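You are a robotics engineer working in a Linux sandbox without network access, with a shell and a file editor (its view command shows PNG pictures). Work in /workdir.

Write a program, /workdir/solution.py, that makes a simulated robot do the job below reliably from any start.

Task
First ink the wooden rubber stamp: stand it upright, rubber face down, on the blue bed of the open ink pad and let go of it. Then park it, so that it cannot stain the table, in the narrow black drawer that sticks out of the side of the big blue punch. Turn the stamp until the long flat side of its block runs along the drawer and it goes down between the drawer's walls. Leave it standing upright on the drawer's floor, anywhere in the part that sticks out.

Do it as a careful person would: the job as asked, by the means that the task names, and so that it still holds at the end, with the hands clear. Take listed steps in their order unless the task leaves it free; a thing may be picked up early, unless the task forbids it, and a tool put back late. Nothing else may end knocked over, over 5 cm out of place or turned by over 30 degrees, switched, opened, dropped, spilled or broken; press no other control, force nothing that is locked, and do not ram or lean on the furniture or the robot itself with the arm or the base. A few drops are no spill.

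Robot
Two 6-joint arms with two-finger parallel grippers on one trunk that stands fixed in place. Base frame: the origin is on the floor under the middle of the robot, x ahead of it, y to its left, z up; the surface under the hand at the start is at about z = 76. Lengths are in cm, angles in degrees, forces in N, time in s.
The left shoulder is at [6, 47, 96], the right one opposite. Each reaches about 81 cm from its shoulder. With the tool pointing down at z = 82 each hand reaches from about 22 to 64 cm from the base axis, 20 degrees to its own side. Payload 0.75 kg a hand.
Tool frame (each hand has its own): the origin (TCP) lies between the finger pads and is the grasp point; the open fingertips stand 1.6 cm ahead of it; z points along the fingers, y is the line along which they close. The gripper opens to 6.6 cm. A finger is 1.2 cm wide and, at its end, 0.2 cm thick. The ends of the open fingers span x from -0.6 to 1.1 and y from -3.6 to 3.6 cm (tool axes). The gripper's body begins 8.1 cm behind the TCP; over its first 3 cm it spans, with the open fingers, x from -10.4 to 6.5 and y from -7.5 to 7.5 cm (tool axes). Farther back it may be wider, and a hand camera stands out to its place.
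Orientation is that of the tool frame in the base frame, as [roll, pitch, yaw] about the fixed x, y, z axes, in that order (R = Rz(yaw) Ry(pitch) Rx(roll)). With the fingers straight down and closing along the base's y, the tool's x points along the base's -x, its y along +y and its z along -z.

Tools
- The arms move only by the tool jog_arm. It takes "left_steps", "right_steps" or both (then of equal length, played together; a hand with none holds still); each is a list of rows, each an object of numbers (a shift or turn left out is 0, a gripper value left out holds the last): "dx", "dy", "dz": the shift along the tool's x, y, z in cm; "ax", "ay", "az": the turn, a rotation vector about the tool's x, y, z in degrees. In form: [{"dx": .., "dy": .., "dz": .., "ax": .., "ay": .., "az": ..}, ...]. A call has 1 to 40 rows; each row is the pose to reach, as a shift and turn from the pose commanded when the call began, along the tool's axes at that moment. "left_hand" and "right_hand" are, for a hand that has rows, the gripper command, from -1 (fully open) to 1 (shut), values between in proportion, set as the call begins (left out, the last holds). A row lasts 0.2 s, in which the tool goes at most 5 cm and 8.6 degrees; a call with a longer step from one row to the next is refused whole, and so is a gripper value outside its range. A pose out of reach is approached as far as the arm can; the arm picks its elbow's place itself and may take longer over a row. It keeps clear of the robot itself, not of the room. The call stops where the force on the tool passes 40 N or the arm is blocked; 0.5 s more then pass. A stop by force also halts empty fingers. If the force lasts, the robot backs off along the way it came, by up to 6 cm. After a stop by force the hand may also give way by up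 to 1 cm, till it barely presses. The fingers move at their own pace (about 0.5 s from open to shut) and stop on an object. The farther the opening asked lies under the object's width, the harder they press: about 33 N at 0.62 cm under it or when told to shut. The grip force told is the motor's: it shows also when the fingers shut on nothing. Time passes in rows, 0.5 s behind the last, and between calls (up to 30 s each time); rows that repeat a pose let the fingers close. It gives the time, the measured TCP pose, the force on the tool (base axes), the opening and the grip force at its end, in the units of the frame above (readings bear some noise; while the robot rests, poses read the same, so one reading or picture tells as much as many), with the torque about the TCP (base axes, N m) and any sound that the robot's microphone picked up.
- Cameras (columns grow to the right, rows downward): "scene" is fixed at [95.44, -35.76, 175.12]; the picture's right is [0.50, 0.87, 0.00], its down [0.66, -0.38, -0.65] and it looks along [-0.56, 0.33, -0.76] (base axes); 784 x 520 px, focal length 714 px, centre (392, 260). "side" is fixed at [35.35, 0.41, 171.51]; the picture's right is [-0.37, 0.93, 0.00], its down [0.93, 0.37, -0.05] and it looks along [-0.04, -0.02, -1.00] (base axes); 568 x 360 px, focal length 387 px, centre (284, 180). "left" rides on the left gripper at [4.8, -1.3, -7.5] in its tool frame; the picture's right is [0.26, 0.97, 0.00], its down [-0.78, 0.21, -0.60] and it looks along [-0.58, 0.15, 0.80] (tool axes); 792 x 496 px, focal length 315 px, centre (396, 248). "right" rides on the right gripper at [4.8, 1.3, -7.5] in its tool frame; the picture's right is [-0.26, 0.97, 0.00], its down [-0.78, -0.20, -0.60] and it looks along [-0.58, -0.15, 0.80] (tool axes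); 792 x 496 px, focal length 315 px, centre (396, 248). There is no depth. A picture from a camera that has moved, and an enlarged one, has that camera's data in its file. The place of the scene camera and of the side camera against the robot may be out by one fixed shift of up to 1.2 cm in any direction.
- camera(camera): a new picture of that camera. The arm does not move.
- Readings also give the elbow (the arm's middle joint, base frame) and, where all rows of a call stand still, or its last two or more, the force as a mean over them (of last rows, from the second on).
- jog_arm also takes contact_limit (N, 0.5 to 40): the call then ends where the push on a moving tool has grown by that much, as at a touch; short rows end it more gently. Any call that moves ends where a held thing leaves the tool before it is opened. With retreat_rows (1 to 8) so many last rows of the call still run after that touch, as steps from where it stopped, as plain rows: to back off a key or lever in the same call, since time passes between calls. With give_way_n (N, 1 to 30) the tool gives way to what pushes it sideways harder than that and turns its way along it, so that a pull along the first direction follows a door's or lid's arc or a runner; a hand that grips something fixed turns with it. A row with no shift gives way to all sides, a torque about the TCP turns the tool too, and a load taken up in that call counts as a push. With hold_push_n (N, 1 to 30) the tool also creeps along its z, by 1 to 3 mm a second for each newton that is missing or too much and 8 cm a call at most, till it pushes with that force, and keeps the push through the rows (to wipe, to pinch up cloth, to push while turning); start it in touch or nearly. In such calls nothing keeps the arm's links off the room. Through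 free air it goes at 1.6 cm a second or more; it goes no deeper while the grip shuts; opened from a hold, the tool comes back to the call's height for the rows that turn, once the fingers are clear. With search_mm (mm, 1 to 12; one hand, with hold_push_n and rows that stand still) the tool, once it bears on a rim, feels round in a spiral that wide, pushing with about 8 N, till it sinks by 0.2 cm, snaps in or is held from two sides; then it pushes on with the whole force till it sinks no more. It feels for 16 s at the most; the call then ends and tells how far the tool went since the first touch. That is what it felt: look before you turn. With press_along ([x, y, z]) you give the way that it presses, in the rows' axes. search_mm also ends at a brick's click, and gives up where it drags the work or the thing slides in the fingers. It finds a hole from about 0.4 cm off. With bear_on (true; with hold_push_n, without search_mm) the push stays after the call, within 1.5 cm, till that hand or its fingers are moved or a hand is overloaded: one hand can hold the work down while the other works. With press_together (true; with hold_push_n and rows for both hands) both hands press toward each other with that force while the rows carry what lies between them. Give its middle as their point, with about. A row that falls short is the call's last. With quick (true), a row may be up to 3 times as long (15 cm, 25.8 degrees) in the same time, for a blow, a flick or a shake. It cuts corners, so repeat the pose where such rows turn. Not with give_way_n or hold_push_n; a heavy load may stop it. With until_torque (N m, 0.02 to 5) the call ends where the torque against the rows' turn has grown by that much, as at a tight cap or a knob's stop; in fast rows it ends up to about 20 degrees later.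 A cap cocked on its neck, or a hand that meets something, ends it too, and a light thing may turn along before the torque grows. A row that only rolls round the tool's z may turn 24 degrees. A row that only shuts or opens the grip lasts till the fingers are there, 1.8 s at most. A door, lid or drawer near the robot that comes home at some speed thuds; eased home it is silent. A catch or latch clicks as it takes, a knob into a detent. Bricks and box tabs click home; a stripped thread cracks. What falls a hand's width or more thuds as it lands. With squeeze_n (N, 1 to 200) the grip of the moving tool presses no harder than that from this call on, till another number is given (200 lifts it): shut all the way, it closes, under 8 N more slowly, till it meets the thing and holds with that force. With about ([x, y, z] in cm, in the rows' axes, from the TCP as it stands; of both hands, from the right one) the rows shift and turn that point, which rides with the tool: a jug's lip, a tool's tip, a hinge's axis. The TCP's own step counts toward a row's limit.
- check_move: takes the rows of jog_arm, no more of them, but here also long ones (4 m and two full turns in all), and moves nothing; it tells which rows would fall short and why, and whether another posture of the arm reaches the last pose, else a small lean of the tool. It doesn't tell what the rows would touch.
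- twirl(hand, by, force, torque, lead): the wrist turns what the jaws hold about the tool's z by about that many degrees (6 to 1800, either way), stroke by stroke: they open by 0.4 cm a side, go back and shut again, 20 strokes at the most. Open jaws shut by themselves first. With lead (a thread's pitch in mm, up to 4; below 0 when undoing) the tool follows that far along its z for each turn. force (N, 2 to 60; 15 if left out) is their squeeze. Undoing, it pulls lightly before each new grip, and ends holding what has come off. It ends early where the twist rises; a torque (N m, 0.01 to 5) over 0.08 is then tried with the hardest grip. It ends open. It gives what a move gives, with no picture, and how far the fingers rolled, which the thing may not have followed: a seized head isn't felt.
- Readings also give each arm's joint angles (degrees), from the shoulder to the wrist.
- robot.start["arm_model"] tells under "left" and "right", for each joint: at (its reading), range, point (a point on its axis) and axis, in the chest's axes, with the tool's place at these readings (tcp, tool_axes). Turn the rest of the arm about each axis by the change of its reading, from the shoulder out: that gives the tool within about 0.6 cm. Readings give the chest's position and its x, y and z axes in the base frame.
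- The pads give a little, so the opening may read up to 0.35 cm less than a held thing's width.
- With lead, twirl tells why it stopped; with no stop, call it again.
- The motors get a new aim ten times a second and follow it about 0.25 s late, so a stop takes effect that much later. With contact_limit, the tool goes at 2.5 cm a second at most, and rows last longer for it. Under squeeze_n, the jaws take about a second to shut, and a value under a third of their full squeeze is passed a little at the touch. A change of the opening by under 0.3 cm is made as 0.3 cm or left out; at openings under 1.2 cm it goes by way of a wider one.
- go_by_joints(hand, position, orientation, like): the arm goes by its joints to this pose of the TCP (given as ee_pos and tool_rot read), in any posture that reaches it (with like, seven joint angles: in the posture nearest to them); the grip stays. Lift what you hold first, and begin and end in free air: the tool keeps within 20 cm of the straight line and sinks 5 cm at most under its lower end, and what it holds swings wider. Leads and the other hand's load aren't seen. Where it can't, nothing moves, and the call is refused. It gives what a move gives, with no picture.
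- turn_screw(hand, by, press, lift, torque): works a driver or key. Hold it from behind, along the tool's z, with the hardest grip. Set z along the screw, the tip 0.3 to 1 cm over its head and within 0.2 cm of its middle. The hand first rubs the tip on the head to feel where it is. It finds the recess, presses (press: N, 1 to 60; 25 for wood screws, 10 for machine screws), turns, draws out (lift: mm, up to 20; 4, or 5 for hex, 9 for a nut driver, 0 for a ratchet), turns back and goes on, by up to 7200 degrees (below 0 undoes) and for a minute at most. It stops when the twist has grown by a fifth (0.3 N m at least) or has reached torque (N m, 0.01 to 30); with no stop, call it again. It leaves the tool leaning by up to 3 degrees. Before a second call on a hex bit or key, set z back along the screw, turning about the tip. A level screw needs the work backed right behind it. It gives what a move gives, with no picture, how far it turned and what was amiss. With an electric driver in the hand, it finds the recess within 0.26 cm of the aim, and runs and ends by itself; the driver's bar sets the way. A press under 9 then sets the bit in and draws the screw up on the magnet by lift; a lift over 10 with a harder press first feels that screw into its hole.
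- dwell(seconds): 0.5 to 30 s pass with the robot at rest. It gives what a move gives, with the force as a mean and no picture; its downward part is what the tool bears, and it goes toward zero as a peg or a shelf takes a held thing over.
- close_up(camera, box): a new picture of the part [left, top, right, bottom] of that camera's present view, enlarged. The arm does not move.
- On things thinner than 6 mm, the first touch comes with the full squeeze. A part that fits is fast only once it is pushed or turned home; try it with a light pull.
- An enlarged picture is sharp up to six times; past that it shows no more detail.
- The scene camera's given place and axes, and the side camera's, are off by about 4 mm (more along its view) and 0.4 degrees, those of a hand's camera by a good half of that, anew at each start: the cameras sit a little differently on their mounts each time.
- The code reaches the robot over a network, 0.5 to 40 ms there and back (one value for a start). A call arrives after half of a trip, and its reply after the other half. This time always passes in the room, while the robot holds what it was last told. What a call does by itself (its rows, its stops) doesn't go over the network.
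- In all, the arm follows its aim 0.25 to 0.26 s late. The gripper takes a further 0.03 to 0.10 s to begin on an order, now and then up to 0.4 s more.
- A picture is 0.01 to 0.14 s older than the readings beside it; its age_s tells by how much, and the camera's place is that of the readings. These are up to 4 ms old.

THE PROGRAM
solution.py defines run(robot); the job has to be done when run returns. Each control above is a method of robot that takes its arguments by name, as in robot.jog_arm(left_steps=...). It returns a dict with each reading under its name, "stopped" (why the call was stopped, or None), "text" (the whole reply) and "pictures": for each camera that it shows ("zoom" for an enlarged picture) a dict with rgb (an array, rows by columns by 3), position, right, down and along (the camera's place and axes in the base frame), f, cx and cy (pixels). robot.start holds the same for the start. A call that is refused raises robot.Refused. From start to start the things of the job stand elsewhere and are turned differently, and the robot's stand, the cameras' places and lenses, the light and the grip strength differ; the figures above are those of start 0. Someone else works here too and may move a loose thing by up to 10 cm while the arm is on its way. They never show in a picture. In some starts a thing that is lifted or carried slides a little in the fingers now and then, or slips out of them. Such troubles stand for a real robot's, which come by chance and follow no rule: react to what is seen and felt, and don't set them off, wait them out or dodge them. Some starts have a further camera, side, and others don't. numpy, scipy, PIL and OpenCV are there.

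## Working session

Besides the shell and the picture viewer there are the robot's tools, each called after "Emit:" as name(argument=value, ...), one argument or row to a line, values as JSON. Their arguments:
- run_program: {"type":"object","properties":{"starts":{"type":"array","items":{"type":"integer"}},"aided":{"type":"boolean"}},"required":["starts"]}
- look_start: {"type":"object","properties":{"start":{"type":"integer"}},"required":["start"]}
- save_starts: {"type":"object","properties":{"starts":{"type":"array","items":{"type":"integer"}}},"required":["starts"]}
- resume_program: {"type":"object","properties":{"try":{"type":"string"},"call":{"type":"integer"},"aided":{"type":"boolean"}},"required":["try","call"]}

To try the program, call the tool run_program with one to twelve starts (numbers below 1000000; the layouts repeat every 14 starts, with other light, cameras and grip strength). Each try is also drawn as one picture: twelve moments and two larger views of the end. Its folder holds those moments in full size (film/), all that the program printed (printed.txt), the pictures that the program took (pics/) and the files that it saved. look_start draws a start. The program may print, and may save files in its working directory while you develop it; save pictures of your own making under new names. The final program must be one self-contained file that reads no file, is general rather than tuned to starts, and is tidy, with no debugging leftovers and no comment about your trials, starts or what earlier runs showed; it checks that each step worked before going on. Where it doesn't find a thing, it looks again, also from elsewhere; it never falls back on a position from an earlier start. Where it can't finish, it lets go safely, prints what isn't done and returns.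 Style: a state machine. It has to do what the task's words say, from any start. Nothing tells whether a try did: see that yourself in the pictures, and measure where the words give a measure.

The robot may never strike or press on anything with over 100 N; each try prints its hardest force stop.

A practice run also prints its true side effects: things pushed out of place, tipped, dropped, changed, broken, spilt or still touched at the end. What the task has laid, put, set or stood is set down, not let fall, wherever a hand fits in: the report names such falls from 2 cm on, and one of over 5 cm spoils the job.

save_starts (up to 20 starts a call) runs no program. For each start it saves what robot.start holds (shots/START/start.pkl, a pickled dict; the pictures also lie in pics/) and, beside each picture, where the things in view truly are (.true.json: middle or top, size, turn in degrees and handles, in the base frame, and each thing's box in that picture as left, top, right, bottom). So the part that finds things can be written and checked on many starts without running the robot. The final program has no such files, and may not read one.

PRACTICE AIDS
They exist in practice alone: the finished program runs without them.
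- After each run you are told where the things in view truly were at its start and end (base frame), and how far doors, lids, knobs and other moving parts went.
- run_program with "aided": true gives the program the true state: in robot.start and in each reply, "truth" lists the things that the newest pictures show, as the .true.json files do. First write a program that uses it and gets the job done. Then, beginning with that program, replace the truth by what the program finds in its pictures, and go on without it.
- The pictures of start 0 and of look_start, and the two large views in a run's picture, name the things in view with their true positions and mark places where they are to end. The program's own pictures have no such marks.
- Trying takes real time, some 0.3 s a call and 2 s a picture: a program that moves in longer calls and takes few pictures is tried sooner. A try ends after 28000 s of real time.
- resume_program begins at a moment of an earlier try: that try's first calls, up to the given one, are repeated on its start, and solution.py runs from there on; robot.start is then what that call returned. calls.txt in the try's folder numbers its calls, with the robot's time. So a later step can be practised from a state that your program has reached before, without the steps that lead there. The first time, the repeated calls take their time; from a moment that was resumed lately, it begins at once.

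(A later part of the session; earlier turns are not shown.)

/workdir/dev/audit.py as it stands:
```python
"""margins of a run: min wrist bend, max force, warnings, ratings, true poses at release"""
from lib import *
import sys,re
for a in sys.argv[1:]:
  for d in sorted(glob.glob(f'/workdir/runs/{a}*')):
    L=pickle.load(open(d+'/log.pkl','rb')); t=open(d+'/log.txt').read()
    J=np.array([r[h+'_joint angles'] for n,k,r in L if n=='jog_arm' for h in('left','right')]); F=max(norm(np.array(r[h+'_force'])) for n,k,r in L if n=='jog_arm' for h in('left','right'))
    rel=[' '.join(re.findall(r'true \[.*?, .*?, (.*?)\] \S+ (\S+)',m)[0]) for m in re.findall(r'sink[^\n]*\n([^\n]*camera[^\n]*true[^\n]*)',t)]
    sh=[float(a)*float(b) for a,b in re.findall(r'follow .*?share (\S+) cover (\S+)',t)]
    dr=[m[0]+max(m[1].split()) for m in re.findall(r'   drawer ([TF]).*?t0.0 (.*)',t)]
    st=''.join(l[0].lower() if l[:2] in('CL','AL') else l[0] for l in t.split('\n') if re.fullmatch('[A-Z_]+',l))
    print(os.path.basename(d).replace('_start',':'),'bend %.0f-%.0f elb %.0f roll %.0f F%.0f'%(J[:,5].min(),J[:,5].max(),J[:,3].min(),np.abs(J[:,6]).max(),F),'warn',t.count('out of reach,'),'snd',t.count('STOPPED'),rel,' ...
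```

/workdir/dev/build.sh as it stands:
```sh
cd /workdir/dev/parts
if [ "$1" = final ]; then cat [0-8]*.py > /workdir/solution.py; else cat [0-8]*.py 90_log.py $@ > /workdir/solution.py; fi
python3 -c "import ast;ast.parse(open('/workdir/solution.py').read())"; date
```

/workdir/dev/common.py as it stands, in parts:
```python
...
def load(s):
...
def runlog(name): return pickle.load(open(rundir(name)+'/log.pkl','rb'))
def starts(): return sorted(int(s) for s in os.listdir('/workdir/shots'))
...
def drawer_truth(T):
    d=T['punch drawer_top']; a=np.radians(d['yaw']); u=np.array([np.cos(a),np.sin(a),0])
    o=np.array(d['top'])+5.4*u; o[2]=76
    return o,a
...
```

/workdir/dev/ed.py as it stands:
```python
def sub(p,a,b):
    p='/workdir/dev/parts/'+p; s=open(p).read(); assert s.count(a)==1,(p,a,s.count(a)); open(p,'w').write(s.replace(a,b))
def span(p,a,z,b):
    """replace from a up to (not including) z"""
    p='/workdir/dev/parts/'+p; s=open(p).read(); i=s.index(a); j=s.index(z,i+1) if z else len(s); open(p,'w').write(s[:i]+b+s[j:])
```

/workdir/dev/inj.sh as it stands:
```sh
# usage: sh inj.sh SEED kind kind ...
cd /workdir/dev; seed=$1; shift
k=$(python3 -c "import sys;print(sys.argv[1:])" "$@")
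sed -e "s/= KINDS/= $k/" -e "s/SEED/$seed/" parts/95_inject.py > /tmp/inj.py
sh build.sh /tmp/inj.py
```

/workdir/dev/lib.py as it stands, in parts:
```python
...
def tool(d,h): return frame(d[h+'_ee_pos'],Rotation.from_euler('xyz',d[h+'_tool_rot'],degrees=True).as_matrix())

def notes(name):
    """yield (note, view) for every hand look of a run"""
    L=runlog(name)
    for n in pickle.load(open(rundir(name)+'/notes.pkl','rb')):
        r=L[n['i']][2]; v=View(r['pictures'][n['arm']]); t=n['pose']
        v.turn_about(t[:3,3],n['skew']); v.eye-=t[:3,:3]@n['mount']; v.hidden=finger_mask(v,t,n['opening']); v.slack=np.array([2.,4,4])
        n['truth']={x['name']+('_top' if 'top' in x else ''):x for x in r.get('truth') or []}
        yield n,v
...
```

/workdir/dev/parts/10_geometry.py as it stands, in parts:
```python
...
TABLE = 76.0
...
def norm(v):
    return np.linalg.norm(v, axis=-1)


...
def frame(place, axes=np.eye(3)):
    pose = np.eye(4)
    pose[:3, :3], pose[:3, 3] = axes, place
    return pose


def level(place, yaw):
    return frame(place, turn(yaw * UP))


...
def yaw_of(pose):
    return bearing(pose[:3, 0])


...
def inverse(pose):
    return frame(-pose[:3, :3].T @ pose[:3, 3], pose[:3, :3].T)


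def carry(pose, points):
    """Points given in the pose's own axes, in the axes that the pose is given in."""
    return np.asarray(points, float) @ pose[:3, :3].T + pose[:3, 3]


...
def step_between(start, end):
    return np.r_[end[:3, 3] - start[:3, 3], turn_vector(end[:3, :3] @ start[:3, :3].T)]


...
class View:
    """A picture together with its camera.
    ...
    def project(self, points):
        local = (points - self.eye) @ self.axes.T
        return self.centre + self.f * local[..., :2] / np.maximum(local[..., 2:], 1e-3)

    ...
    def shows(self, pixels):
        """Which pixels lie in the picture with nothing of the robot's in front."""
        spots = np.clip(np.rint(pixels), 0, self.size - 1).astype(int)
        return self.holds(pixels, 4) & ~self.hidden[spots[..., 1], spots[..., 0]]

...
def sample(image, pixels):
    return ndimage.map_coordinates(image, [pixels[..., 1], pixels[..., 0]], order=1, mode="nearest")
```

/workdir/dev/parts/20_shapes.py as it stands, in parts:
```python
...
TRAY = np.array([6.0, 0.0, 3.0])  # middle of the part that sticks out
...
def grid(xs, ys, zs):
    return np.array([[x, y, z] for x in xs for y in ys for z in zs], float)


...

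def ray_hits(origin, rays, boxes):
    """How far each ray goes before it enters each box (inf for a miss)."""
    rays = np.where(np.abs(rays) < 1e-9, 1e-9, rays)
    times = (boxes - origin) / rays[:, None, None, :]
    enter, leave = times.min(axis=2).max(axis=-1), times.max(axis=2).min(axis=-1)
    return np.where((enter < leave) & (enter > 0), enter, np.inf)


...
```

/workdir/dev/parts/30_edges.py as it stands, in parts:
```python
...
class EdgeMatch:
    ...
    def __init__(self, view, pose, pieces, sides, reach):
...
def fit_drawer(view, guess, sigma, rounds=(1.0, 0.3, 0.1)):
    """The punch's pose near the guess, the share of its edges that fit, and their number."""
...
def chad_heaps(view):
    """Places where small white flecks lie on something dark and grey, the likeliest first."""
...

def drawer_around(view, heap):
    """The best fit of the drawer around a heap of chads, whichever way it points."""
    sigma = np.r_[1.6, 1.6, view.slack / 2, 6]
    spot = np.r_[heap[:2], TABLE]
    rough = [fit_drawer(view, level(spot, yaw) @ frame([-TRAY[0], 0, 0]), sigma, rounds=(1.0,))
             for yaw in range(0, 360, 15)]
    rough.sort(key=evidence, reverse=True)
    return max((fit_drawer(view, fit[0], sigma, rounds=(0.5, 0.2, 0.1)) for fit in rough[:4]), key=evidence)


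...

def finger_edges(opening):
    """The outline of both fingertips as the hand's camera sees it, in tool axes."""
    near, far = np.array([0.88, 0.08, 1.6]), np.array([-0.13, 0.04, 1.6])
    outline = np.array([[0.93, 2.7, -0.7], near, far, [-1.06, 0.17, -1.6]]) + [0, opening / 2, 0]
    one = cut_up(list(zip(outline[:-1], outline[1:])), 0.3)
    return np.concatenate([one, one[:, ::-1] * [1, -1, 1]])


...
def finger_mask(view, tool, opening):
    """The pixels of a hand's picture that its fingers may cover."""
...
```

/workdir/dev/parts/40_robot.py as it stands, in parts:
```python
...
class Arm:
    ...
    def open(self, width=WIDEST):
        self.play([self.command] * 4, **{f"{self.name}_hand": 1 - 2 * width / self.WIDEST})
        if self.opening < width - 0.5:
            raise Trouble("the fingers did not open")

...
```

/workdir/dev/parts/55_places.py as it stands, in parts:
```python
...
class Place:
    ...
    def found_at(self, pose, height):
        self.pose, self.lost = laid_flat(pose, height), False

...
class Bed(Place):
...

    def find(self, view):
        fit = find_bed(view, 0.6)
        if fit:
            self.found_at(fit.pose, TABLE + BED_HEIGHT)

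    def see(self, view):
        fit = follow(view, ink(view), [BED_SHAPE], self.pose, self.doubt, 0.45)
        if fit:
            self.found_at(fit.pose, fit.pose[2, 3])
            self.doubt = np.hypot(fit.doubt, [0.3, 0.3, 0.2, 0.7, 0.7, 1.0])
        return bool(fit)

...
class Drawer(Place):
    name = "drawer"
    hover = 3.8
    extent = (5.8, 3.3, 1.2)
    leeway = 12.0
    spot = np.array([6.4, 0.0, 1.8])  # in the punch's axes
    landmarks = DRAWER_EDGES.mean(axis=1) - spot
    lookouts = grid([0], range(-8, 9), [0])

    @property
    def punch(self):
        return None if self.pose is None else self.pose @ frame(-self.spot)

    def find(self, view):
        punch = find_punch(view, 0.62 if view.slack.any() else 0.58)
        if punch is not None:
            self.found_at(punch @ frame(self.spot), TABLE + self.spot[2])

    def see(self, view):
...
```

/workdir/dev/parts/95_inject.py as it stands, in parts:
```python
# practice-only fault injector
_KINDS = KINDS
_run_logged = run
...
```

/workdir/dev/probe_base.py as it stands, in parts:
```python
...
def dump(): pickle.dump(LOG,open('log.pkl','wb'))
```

```bash
cd /workdir/dev && cat > t_body.py <<'EOF'
from lib import *
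TOP=np.vstack([grid(range(-15,-1,2),range(-14,-4,2),[4.6]),grid(range(-15,-1,2),range(3,11,2),[11.0])])
FLIP=frame(TRAY)@level(np.zeros(3),180)@frame(-TRAY)
def vals(v,P):
    px=v.project(carry(P,TOP)); px=px[v.shows(px)]; return sample(v.blueness,px)
def frac(b): return ((b>.25)&(b<.9)).sum()/max(len(b),1)
R=[]
for s in starts():
    d,T=load(s); o,a=drawer_truth(T); P=level(o,np.degrees(a))
    for c in ('scene',):
        v=View(d['pictures'][c]); b=vals(v,P); f=vals(v,P@FLIP)
        tb=np.median(sample(v.blueness,v.project(carry(P,grid(range(14,22),range(-9,-5),[0])))))
        R.append((len(b),np.median(b) if len(b) else np.nan,frac(b),len(f),frac(f),tb))
R=np.array(R); print(np.nanpercentile(R,[0,2,10,50,90,98,100],axis=0))
for name in ('021_start44','021_start45','021_start48','021_start52','027_start3020','027_start3058'):
    o,a=drawer_truth(load(int(name.split('start')[1])%14)[1]); P=level(o,np.degrees(a))
    print(name,*['%d:%.2f/%.2f|%.2f'%(len(b),np.median(b),frac(b),frac(vals(v,P@FLIP))) for n,v in notes(name) if n['state']==['survey'] and n['i']<40 and len(b:=vals(v,P))])
EOF
python3 t_body.py
```

```text
[[32.    0.08  0.32 29.    0.    0.07]
 [37.    0.14  0.43 31.18  0.    0.29]
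 [44.    0.35  0.81 33.9   0.16  0.75]
 [63.    0.4   0.94 52.5   0.29  0.82]
 [63.    0.46  1.   63.    0.5   0.86]
 [63.    0.51  1.   63.    0.62  0.88]
 [63.    0.52  1.   63.    0.68  0.9 ]]
021_start44 36:0.46/1.00|0.00 51:0.39/0.96|0.08
021_start45 35:0.46/1.00|0.00 37:0.37/0.92|0.10
021_start48 58:0.43/1.00|0.00 29:0.39/0.97|0.00 54:0.39/1.00|0.23 18:0.39/1.00|0.06 2:0.34/1.00|0.24 58:0.42/1.00|0.00 24:0.39/0.96|0.00
021_start52 27:0.47/1.00|0.00
027_start3020 26:0.49/1.00|0.00
027_start3058 58:0.44/1.00|0.00 29:0.37/0.97|0.00
```

```bash
cd /workdir/dev && python3 - <<'EOF'
from ed import *
sub('20_shapes.py',"""

def ray_hits(""","""
TRAY_SPOTS = TRAY + grid(range(-5, 6), (-2, 0, 2), [0])
BODY_SPOTS = np.vstack([grid(range(-15, -1, 2), range(-14, -4, 2), [4.6]),
                        grid(range(-15, -1, 2), range(3, 11, 2), [11.0])])


def ray_hits(""".replace("\nTRAY_SPOTS","TRAY_SPOTS"))
span('30_edges.py','def drawer_around','def finger_edges','''def with_colours(view, fit):
    """The fit, rated lower unless the drawer is dark and the punch behind it has its greyish blue."""
    pose, rating, count = fit
    tray, body = (view.project(carry(pose, spots)) for spots in (TRAY_SPOTS, BODY_SPOTS))
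    blue = np.abs(sample(view.blueness, body[view.shows(body)]) - 0.4) < 0.22
    rating -= np.interp(np.median(sample(view.val, tray)), [80, 120], [0, 0.12])
    rating -= np.interp((blue.sum() + 2) / (len(blue) + 4), [0.1, 0.6], [0.15, 0])
    return pose, rating, count


def drawer_around(view, heap):
    """The best fit of the drawer around a heap of chads, whichever way it points."""
    def fit(guess, rounds):
        return with_colours(view, fit_drawer(view, guess, np.r_[1.6, 1.6, view.slack / 2, 6], rounds))

    rough = [fit(level(np.r_[heap[:2], TABLE], yaw) @ frame([-TRAY[0], 0, 0]), [1.0]) for yaw in range(0, 360, 15)]
    rough.sort(key=evidence, reverse=True)
    return max((fit(pose, [0.5, 0.2, 0.1]) for pose, _, _ in rough[:4]), key=evidence)


def find_punch(view, least):
    """The pose of the punch, wherever its drawer is, or None. A half hidden drawer has to fit better."""
    for heap in chad_heaps(view):
        pose, rating, count = drawer_around(view, heap)
        if rating > least + np.interp(count, [15, 25, 50], [0.5, 0.08, 0]) and abs(pose[2, 3] - TABLE) < 2.2:
            return pose
    return None


''')
EOF
sed -n '/^DRAWER_EDGES/,/^def ray_hits/p' parts/20_shapes.py | tail -8
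cat > t_cand.py <<'EOF'
from lib import *
from multiprocessing import Pool
def judge(v,D,tag):
    out=[]
    for h in chad_heaps(v):
        P,r,c=drawer_around(v,h); E=inverse(D)@P; ok=norm((carry(E,TRAY)-TRAY)[:2])<4 and abs(yaw_of(E))<8
        out.append((tag,ok,r-np.interp(c,[15,25,50],[.5,.08,0])-(abs(P[2,3]-TABLE)>2.2),r,c,P[:2,3].round(),round(yaw_of(P))))
    return out
def one(s):
    if isinstance(s,str):
        o,a=drawer_truth(load(int(s.split('start')[1])%14)[1]); D=level(o,np.degrees(a))
        R=[judge(v,D,('hand',s,n['i'])) for n,v in notes(s) if n['state'] in(['survey'],['seek_goal']) and n['i']<(100 if s[:3]=='027' else 36)]
        L=runlog(s); R+=[judge(View(r['pictures']['zoom'],None,View(L[0][2]['pictures'][k['camera']])),D,('zoom',s,i)) for i,(n,k,r) in enumerate(L[:30]) if n=='close_up']
        return sum(R,[])
    d,T=load(s); o,a=drawer_truth(T); D=level(o,np.degrees(a)); R=judge(View(d['pictures']['scene']),D,('scene',s))
    if s%3==0: R+=judge(View(d['pictures']['side']),D,('side',s))
    if s%3==1:
        for c in('left','right'):
            v=View(d['pictures'][c]); v.slack=np.array([2.,4,4]); v.hidden=finger_mask(v,tool(d,c),6.6); R+=judge(v,D,('hand',s,c))
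    return R
if __name__=='__main__':
    with Pool(2) as P: R=sum(P.map(one,['021_start44','021_start45','021_start48','021_start52','027_start3020','027_start3058','023_start2015']+starts(),1),[])
    pickle.dump(R,open('/tmp/cand.pkl','wb'))
    for k in('scene','side','zoom','hand'):
        T={}
        for r in R:
            if r[0][0]==k and r[1]: T[r[0]]=max(T.get(r[0],-9),r[2])
        print(k,'views',len({r[0] for r in R if r[0][0]==k}),'true',len(T),np.percentile(list(T.values()),[5,25,50]),[(t[1:],round(float(x),2)) for t,x in T.items() if x<.6][:12])
        for r in sorted([r for r in R if r[0][0]==k and not r[1]],key=lambda r:-r[2])[:4]: print('   false',r[0][1:],'%.2f %.2f'%r[2:4],*r[4:])
EOF
export OMP_NUM_THREADS=1 OPENBLAS_NUM_THREADS=1; (timeout 2500 python3 t_cand.py > /tmp/cand.txt 2>&1 &); sleep 560; cat /tmp/cand.txt
```

```text
    + [((-0.2, a, z), (-0.2, b, z)) for a, b in ((-14, -4.2), (4.2, 11)) for z in (0.4, 4.6)]
    + [((-8, y, z), (-0.8, y, z)) for y, z in ((-3.8, 4.8), (-0.6, 10.3))], 1.2)
TRAY_SPOTS = TRAY + grid(range(-5, 6), (-2, 0, 2), [0])
BODY_SPOTS = np.vstack([grid(range(-15, -1, 2), range(-14, -4, 2), [4.6]),
                        grid(range(-15, -1, 2), range(3, 11, 2), [11.0])])


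def ray_hits(origin, rays, boxes):
```

```bash
for i in $(seq 55); do [ -s /tmp/cand.txt ] && break; sleep 10; done; cat /tmp/cand.txt; ps aux | grep t_cand | cut -c1-70
```

```text
scene views 160 true 159 [0.64 0.7  0.74] [((4,), 0.52), ((53,), 0.55), ((68,), 0.52), ((79,), 0.42), ((3058,), 0.49), ((900088,), 0.44)]
   false (3007,) 0.54 0.54 60 [ 31. -19.] -88
   false (900083,) 0.53 0.53 48 [79. 83.] 176
   false (3026,) 0.51 0.51 67 [79. 71.] 180
   false (64,) 0.49 0.49 54 [81. 91.] -100
side views 54 true 47 [0.45 0.59 0.69] [((18,), 0.51), ((30,), 0.51), ((45,), 0.54), ((54,), 0.4), ((60,), 0.59), ((69,), 0.58), ((3003,), 0.6), ((3009,), 0.58), ((3021,), 0.44), ((3024,), 0.44), ((3027,), 0.5), ((3036,), 0.57)]
   false (45,) 0.60 0.62 45 [57. 49.] -180
   false (15,) 0.57 0.57 61 [84. 80.] 178
   false (3027,) 0.52 0.58 29 [50. 50.] -1
   false (3000,) 0.51 0.51 113 [87. 81.] 179
zoom views 22 true 7 [0.41 0.47 0.54] [(('027_start3020', 8), 0.54), (('027_start3020', 9), 0.4), (('027_start3058', 3), 0.51), (('023_start2015', 10), 0.44)]
   false ('027_start3058', 3) 0.37 0.37 76 [ 32. -49.] 45
   false ('027_start3020', 7) 0.36 0.41 35 [53. -7.] -130
   false ('027_start3020', 7) 0.33 0.39 30 [ 38. -18.] -89
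   false ('027_start3020', 9) 0.32 0.32 80 [ 44. -21.] 88
hand views 126 true 67 [0.58 0.71 0.74] [(('027_start3020', 66), 0.58), ((37, 'right'), 0.48), ((79, 'right'), -0.01), ((3040, 'right'), 0.58), ((900085, 'right'), 0.21)]
   false (3043, 'left') 0.65 0.69 37 [36. 14.] -72
   false ('027_start3058', 9) 0.57 0.57 62 [ 84. -38.] 132
   false ('027_start3058', 9) 0.53 0.53 63 [ 80. -42.] 144
   false ('021_start48', 2) 0.53 0.53 74 [ 68. -36.] 37
agent     9655  0.0  0.0   4320  2632 ?        S    09:16   0:00 grep 
```

```bash
cd /workdir/dev && python3 - <<'EOF'
from ed import *
span('30_edges.py','def find_punch','def finger_edges','''def punch_sightings(view):
    """Poses that the punch may have, each with its rating. A half hidden drawer has to fit better."""
    for heap in chad_heaps(view):
        pose, rating, count = drawer_around(view, heap)
        rating -= np.interp(count, [15, 25, 50], [0.5, 0.08, 0])
        if rating > 0.48 and abs(pose[2, 3] - TABLE) < 2.2:
            yield pose, rating


''')
sub('55_places.py',"""    def find(self, view):
        punch = find_punch(view, 0.62 if view.slack.any() else 0.58)
        if punch is not None:
            self.found_at(punch @ frame(self.spot), TABLE + self.spot[2])
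""","""    def find(self, view):
        \"\"\"A plain sighting will do by itself, a dim one only if another camera has had it too.\"\"\"
        for punch, rating in punch_sightings(view):
            pose = punch @ frame(self.spot)
            self.sightings.append((view.camera, pose))
            witnesses = {camera for camera, seen in self.sightings
                         if np.all(np.abs(step_between(seen, pose)) < [4, 4, 4, 10, 10, 10])}
            if rating > 0.66 or len(witnesses) > 1:
                self.found_at(pose, TABLE + self.spot[2])
                return
""")
sub('55_places.py',"""    @property
    def punch(self):""","""    def __init__(self):
        super().__init__()
        self.sightings = []

    @property
    def punch(self):""")
sub('95_inject.py',"_KINDS = KINDS","_KINDS = KINDS")
EOF
sh inj.sh 1 noside
```

```text
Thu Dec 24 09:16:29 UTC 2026
```

Emit:
run_program(
  starts=[3020,79,900088],
  aided=true,
)

```text
start 3020: the program ran to its end; ended at 125 s after 82 calls; force stops 0; side effects: none; picture: runs/028_start3020/film.png
truly, at the start (base frame, cm): rubber stamp middle [44.0, -12.0, 79.9], turned -90.0 degrees; ink pad top [47.6, 5.2, 77.4], turned 108.0 degrees; punch drawer top [59.2, 18.4, 77.8], turned -90.0 degrees; sponge middle [36.0, -27.0, 77.6]; ink pad middle [44.1, 4.1, 76.8], turned 108.0 degrees; coil punch middle [55.0, 31.0, 81.6], turned -90.0 degrees; chad drawer middle [59.2, 16.9, 78.2], slid to 12.0 (shut 0.0, open 12.0); punch lever middle [65.0, 31.0, 101.9], turned to -0.0 degrees (shut 0.0, open 62.0); upper rubber roller middle [67.0, -18.0, 85.1], turned to -0.0 degrees (shut 0.0, open 360.0); lower rubber roller middle [67.0, -18.0, 80.7], turned to -0.0 degrees (shut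 0.0, open 360.0); coil roller middle [69.0, -18.0, 81.6], turned -90.0 degrees; roller switch middle [74.9, -29.0, 87.9], turned to -13.0 degrees (shut -13.0, open 13.0)
truly, at the end (base frame, cm): rubber stamp middle [59.6, 6.9, 81.7], turned -92.0 degrees; ink pad top [47.6, 5.2, 77.4], turned 108.0 degrees; punch drawer top [59.2, 18.4, 77.8], turned -90.0 degrees; sponge middle [36.0, -27.0, 77.6]; coil punch middle [55.0, 31.0, 81.6], turned -90.0 degrees; punch lever middle [65.0, 31.0, 101.9], turned to -0.0 degrees (shut 0.0, open 62.0)
truly, parts that move: chad drawer slides from 0 (shut) to 120 (open) mm: 120 at the start, 120 to 120 on the way, 120 at the end; punch lever turns from 0 (shut) to 62 (open) degrees: -0 at the start, -0 to -0 on the way, -0 at the end; upper rubber roller turns from 0 (shut) to 360 (open) degrees: -0 at the start, -0 to -0 on the way, -0 at the end; lower rubber roller turns from 0 (shut) to 360 (open) degrees: -0 at the start, -0 to -0 on the way, -0 at the end; roller switch turns from -13 (shut) to 13 (open) degrees: -13 at the start, -13 to -13 on the way, -13 at the end
END inked True parked True {}
['noside']

start 79: the program ran to its end; ended at 100 s after 79 calls; force stops 0; side effects: none; picture: runs/028_start79/film.png
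truly, at the start (base frame, cm): rubber stamp middle [39.0, -12.0, 79.9], turned -90.0 degrees; ink pad top [31.9, -0.3, 77.4], turned 51.0 degrees; punch drawer top [54.2, 18.4, 77.8], turned -90.0 degrees; chad drawer middle [54.2, 16.9, 78.2], slid to 12.0 (shut 0.0, open 12.0); punch lever middle [60.0, 31.0, 101.9], turned to -0.0 degrees (shut 0.0, open 62.0); coil punch middle [50.0, 31.0, 81.6], turned -90.0 degrees; sponge middle [31.0, -27.0, 77.6]; ink pad middle [29.1, 2.0, 76.8], turned 51.0 degrees; upper rubber roller middle [62.0, -18.0, 85.1], turned to -0.0 degrees (shut 0.0, open 360.0); lower rubber roller middle [62.0, -18.0, 80.7], turned to -0.0 degrees (shut 0.0, open 360.0); roller switch middle [69.9, -29.0, 87.9], turned to -13.0 degrees (shut -13.0, open 13.0); coil roller middle [64.0, -18.0, 81.6], turned -90.0 degrees
truly, at the end (base frame, cm): rubber stamp middle [54.7, 6.4, 81.7], turned -92.0 degrees; ink pad top [31.9, -0.3, 77.4], turned 51.0 degrees; punch drawer top [54.2, 18.4, 77.8], turned -90.0 degrees; sponge middle [31.0, -27.0, 77.6]; punch lever middle [60.0, 31.0, 101.9], turned to -0.0 degrees (shut 0.0, open 62.0); coil punch middle [50.0, 31.0, 81.6], turned -90.0 degrees; shoe box middle [51.3, 72.2, 81.6], turned -93.0 degrees; chad drawer middle [54.2, 16.9, 78.2], slid to 12.0 (shut 0.0, open 12.0); roller switch middle [69.9, -29.0, 87.9], turned to -13.0 degrees (shut -13.0, open 13.0); upper rubber roller middle [62.0, -18.0, 85.1], turned to -0.0 degrees (shut 0.0, open 360.0)
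truly, parts that move: chad drawer slides from 0 (shut) to 120 (open) mm: 120 at the start, 120 to 120 on the way, 120 at the end; punch lever turns from 0 (shut) to 62 (open) degrees: -0 at the start, -0 to -0 on the way, -0 at the end; upper rubber roller turns from 0 (shut) to 360 (open) degrees: -0 at the start, -0 to -0 on the way, -0 at the end; lower rubber roller turns from 0 (shut) to 360 (open) degrees: -0 at the start, -0 to -0 on the way, -0 at the end; roller switch turns from -13 (shut) to 13 (open) degrees: -13 at the start, -13 to -13 on the way, -13 at the end
END inked True parked True {}
['noside']

start 900088: the program ran to its end; ended at 101 s after 70 calls; force stops 0; side effects: none; picture: runs/028_start900088/film.png
truly, at the start (base frame, cm): rubber stamp middle [39.0, -12.0, 79.9], turned -90.0 degrees; ink pad top [28.5, 0.0, 77.4], turned -9.0 degrees; punch drawer top [54.2, 18.4, 77.8], turned -90.0 degrees; sponge middle [31.0, -27.0, 77.6]; punch lever middle [60.0, 31.0, 101.9], turned to -0.0 degrees (shut 0.0, open 62.0); upper rubber roller middle [62.0, -18.0, 85.1], turned to -0.0 degrees (shut 0.0, open 360.0); chad drawer middle [54.2, 16.9, 78.2], slid to 12.0 (shut 0.0, open 12.0); coil punch middle [50.0, 31.0, 81.6], turned -90.0 degrees; lower rubber roller middle [62.0, -18.0, 80.7], turned to -0.0 degrees (shut 0.0, open 360.0); ink pad middle [29.1, 3.6, 76.8], turned -9.0 degrees; coil roller middle [64.0, -18.0, 81.6], turned -90.0 degrees; roller switch middle [69.9, -29.0, 87.9], turned to -13.0 degrees (shut -13.0, open 13.0)
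truly, at the end (base frame, cm): rubber stamp middle [54.2, 6.5, 81.7], turned 91.0 degrees; ink pad top [28.5, 0.0, 77.4], turned -9.0 degrees; punch drawer top [54.2, 18.4, 77.8], turned -90.0 degrees; sponge middle [31.0, -27.0, 77.6]; punch lever middle [60.0, 31.0, 101.9], turned to -0.0 degrees (shut 0.0, open 62.0); coil punch middle [50.0, 31.0, 81.6], turned -90.0 degrees; binding coil middle [51.5, 70.2, 77.8], turned -93.0 degrees; shoe box middle [51.3, 72.2, 81.6], turned -93.0 degrees; chad drawer middle [54.2, 16.9, 78.2], slid to 12.0 (shut 0.0, open 12.0); roller switch middle [69.9, -29.0, 87.9], turned to -13.0 degrees (shut -13.0, open 13.0); upper rubber roller middle [62.0, -18.0, 85.1], turned to -0.0 degrees (shut 0.0, open 360.0)
truly, parts that move: punch lever turns from 0 (shut) to 62 (open) degrees: -0 at the start, -0 to -0 on the way, -0 at the end; upper rubber roller turns from 0 (shut) to 360 (open) degrees: -0 at the start, -0 to -0 on the way, -0 at the end; chad drawer slides from 0 (shut) to 120 (open) mm: 120 at the start, 120 to 120 on the way, 120 at the end; lower rubber roller turns from 0 (shut) to 360 (open) degrees: -0 at the start, -0 to -0 on the way, -0 at the end; roller switch turns from -13 (shut) to 13 (open) degrees: -13 at the start, -13 to -13 on the way, -13 at the end
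END inked True parked True {}
['noside']
```

```bash
cd /workdir/dev && python3 audit.py 028; cp -r parts old/parts_v5; sh inj.sh 5 pad
```

```text
028:3020 bend 26-85 elb 61 roll 110 F26 warn 0 snd 0 ['81.3 0', '81.7 0'] r0.83 T0.59/61 T0.64/15 T0.58/71 
028:79 bend 28-88 elb 60 roll 105 F22 warn 0 snd 0 ['81.3 2', '81.7 1'] r0.89 T0.65/62 T0.77/19 T0.60/66 
028:900088 bend 39-82 elb 67 roll 105 F23 warn 0 snd 0 ['81.3 2', '81.7 2'] r0.74 T0.56/68 T0.62/30 T0.58/75 
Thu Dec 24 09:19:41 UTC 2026
```

Emit:
run_program(
  starts=[3003,3005,3016],
  aided=true,
)

```text
start 3003: the program ran to its end; ended at 94 s after 75 calls; force stops 0; side effects: none; picture: runs/029_start3003/film.png
truly, at the start (base frame, cm): rubber stamp middle [39.0, -7.0, 79.9], turned -90.0 degrees; ink pad top [26.6, 2.0, 77.4], turned -3.0 degrees; punch drawer top [54.2, 23.4, 77.8], turned -90.0 degrees; chad drawer middle [54.2, 21.9, 78.2], slid to 12.0 (shut 0.0, open 12.0); sponge middle [31.0, -22.0, 77.6]; ink pad middle [26.8, 5.6, 76.8], turned -3.0 degrees; coil punch middle [50.0, 36.0, 81.6], turned -90.0 degrees; punch lever middle [60.0, 36.0, 101.9], turned to -0.0 degrees (shut 0.0, open 62.0); upper rubber roller middle [62.0, -13.0, 85.1], turned to -0.0 degrees (shut 0.0, open 360.0); lower rubber roller middle [62.0, -13.0, 80.7], turned to -0.0 degrees (shut 0.0, open 360.0); roller switch middle [70.0, -24.0, 87.9], turned to -13.0 degrees (shut -13.0, open 13.0); coil roller middle [64.0, -13.0, 81.6], turned -90.0 degrees
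truly, at the end (base frame, cm): rubber stamp middle [54.1, 12.3, 81.7], turned 87.0 degrees; ink pad top [26.6, 2.0, 77.4], turned -3.0 degrees; punch drawer top [54.2, 23.4, 77.8], turned -90.0 degrees; punch lever middle [60.0, 36.0, 101.9], turned to -0.0 degrees (shut 0.0, open 62.0); coil punch middle [50.0, 36.0, 81.6], turned -90.0 degrees; sponge middle [31.0, -22.0, 77.6]; chad drawer middle [54.2, 21.9, 78.2], slid to 12.0 (shut 0.0, open 12.0); shoe box middle [51.3, 77.2, 81.6], turned -93.0 degrees
truly, parts that move: chad drawer slides from 0 (shut) to 120 (open) mm: 120 at the start, 120 to 120 on the way, 120 at the end; punch lever turns from 0 (shut) to 62 (open) degrees: -0 at the start, -0 to -0 on the way, -0 at the end; upper rubber roller turns from 0 (shut) to 360 (open) degrees: -0 at the start, -0 to -0 on the way, -0 at the end; lower rubber roller turns from 0 (shut) to 360 (open) degrees: -0 at the start, -0 to -0 on the way, -0 at the end; roller switch turns from -13 (shut) to 13 (open) degrees: -13 at the start, -13 to -13 on the way, -13 at the end
END inked True parked True {}
['pad', '3cm@99']

start 3005: the program ran to its end; ended at 95 s after 82 calls; force stops 0; side effects: none; picture: runs/029_start3005/film.png
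truly, at the start (base frame, cm): rubber stamp middle [39.0, -12.0, 79.9], turned -90.0 degrees; ink pad top [31.9, -0.3, 77.4], turned 51.0 degrees; punch drawer top [54.2, 18.4, 77.8], turned -90.0 degrees; ink pad middle [29.1, 2.0, 76.8], turned 51.0 degrees; sponge middle [31.0, -27.0, 77.6]; chad drawer middle [54.2, 16.9, 78.2], slid to 12.0 (shut 0.0, open 12.0); upper rubber roller middle [62.0, -18.0, 85.1], turned to -0.0 degrees (shut 0.0, open 360.0); coil punch middle [50.0, 31.0, 81.6], turned -90.0 degrees; punch lever middle [60.0, 31.0, 101.9], turned to -0.0 degrees (shut 0.0, open 62.0); lower rubber roller middle [62.0, -18.0, 80.7], turned to -0.0 degrees (shut 0.0, open 360.0); roller switch middle [69.9, -29.0, 87.9], turned to -13.0 degrees (shut -13.0, open 13.0); coil roller middle [64.0, -18.0, 81.6], turned -90.0 degrees
truly, at the end (base frame, cm): rubber stamp middle [54.3, 6.6, 81.7], turned -92.0 degrees; ink pad top [31.9, -0.3, 77.4], turned 51.0 degrees; punch drawer top [54.2, 18.4, 77.8], turned -90.0 degrees; sponge middle [31.0, -27.0, 77.6]; punch lever middle [60.0, 31.0, 101.9], turned to -0.0 degrees (shut 0.0, open 62.0); coil punch middle [50.0, 31.0, 81.6], turned -90.0 degrees; shoe box middle [51.3, 72.2, 81.6], turned -93.0 degrees; chad drawer middle [54.2, 16.9, 78.2], slid to 12.0 (shut 0.0, open 12.0); roller switch middle [69.9, -29.0, 87.9], turned to -13.0 degrees (shut -13.0, open 13.0)
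truly, parts that move: chad drawer slides from 0 (shut) to 120 (open) mm: 120 at the start, 120 to 120 on the way, 120 at the end; upper rubber roller turns from 0 (shut) to 360 (open) degrees: -0 at the start, -0 to -0 on the way, -0 at the end; punch lever turns from 0 (shut) to 62 (open) degrees: -0 at the start, -0 to -0 on the way, -0 at the end; lower rubber roller turns from 0 (shut) to 360 (open) degrees: -0 at the start, -0 to -0 on the way, -0 at the end; roller switch turns from -13 (shut) to 13 (open) degrees: -13 at the start, -13 to -13 on the way, -13 at the end
END inked True parked True {'the ink pad was not where it had been seen': 1}
['pad', '5cm@204']

start 3016: the program ran to its end; ended at 82 s after 71 calls; force stops 0; side effects: none; picture: runs/029_start3016/film.png
truly, at the start (base frame, cm): rubber stamp middle [22.6, -39.6, 79.9], turned -135.0 degrees; ink pad top [29.3, -22.1, 77.4], turned 147.0 degrees; punch drawer top [54.9, -28.8, 77.8], turned -135.0 degrees; upper rubber roller middle [34.6, -60.1, 85.1], turned to -0.0 degrees (shut 0.0, open 360.0); lower rubber roller middle [34.6, -60.1, 80.7], turned to -0.0 degrees (shut 0.0, open 360.0); coil roller middle [36.1, -61.5, 81.6], turned -135.0 degrees; ink pad middle [27.3, -25.2, 76.8], turned 147.0 degrees; roller switch middle [32.5, -73.5, 87.9], turned to -13.0 degrees (shut -13.0, open 13.0); chad drawer middle [53.8, -29.9, 78.2], slid to 12.0 (shut 0.0, open 12.0)
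truly, at the end (base frame, cm): rubber stamp middle [46.5, -37.4, 81.7], turned 45.0 degrees; ink pad top [29.3, -22.1, 77.4], turned 147.0 degrees; punch drawer top [54.9, -28.8, 77.8], turned -135.0 degrees; upper rubber roller middle [34.6, -60.1, 85.1], turned to -0.0 degrees (shut 0.0, open 360.0); lower rubber roller middle [34.6, -60.1, 80.7], turned to -0.0 degrees (shut 0.0, open 360.0); coil roller middle [36.1, -61.5, 81.6], turned -135.0 degrees; roller switch middle [32.5, -73.5, 87.9], turned to -13.0 degrees (shut -13.0, open 13.0); ink pad middle [27.3, -25.1, 76.8], turned 147.0 degrees; chad drawer middle [53.9, -29.9, 78.2], slid to 11.96 (shut 0.0, open 12.0); punch lever middle [67.9, -24.0, 101.9], turned to -0.0 degrees (shut 0.0, open 62.0); glue stick middle [67.9, -59.4, 80.8], turned -135.0 degrees; coil roller cord middle [50.7, -79.1, 77.1]
truly, parts that move: upper rubber roller turns from 0 (shut) to 360 (open) degrees: -0 at the start, -0 to -0 on the way, -0 at the end; lower rubber roller turns from 0 (shut) to 360 (open) degrees: -0 at the start, -0 to -0 on the way, -0 at the end; roller switch turns from -13 (shut) to 13 (open) degrees: -13 at the start, -13 to -13 on the way, -13 at the end; chad drawer slides from 0 (shut) to 120 (open) mm: 120 at the start, 119.6 to 120 on the way, 119.6 at the end; punch lever turns from 0 (shut) to 62 (open) degrees: -0 at the start, -0 to -0 on the way, -0 at the end
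END inked True parked True {}
['pad', '4cm@288']
```

```bash
cd /workdir/dev; ls -la parts; wc -l parts/*; cat build.sh; cat inj.sh
```

```text
total 104
drwxr-xr-x 2 agent agent  4096 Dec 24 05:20 .
drwxr-xr-x 4 agent agent  4096 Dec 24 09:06 ..
-rw-r--r-- 1 agent agent  5224 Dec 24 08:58 10_geometry.py
-rw-r--r-- 1 agent agent  5988 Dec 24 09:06 20_shapes.py
-rw-r--r-- 1 agent agent  9588 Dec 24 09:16 30_edges.py
-rw-r--r-- 1 agent agent  8995 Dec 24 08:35 35_outlines.py
-rw-r--r-- 1 agent agent 10005 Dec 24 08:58 40_robot.py
-rw-r--r-- 1 agent agent  8235 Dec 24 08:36 50_plan.py
-rw-r--r-- 1 agent agent  3969 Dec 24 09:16 55_places.py
-rw-r--r-- 1 agent agent 15222 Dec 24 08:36 60_job.py
-rw-r--r-- 1 agent agent  4154 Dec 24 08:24 90_log.py
-rw-r--r-- 1 agent agent  2398 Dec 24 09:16 95_inject.py
  161 parts/10_geometry.py
  130 parts/20_shapes.py
  186 parts/30_edges.py
  178 parts/35_outlines.py
  214 parts/40_robot.py
  161 parts/50_plan.py
  102 parts/55_places.py
  343 parts/60_job.py
   58 parts/90_log.py
   46 parts/95_inject.py
 1579 total
cd /workdir/dev/parts
if [ "$1" = final ]; then cat [0-8]*.py > /workdir/solution.py; else cat [0-8]*.py 90_log.py $@ > /workdir/solution.py; fi
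python3 -c "import ast;ast.parse(open('/workdir/solution.py').read())"; date
# usage: sh inj.sh SEED kind kind ...
cd /workdir/dev; seed=$1; shift
k=$(python3 -c "import sys;print(sys.argv[1:])" "$@")
sed -e "s/= KINDS/= $k/" -e "s/SEED/$seed/" parts/95_inject.py > /tmp/inj.py
sh build.sh /tmp/inj.py
```

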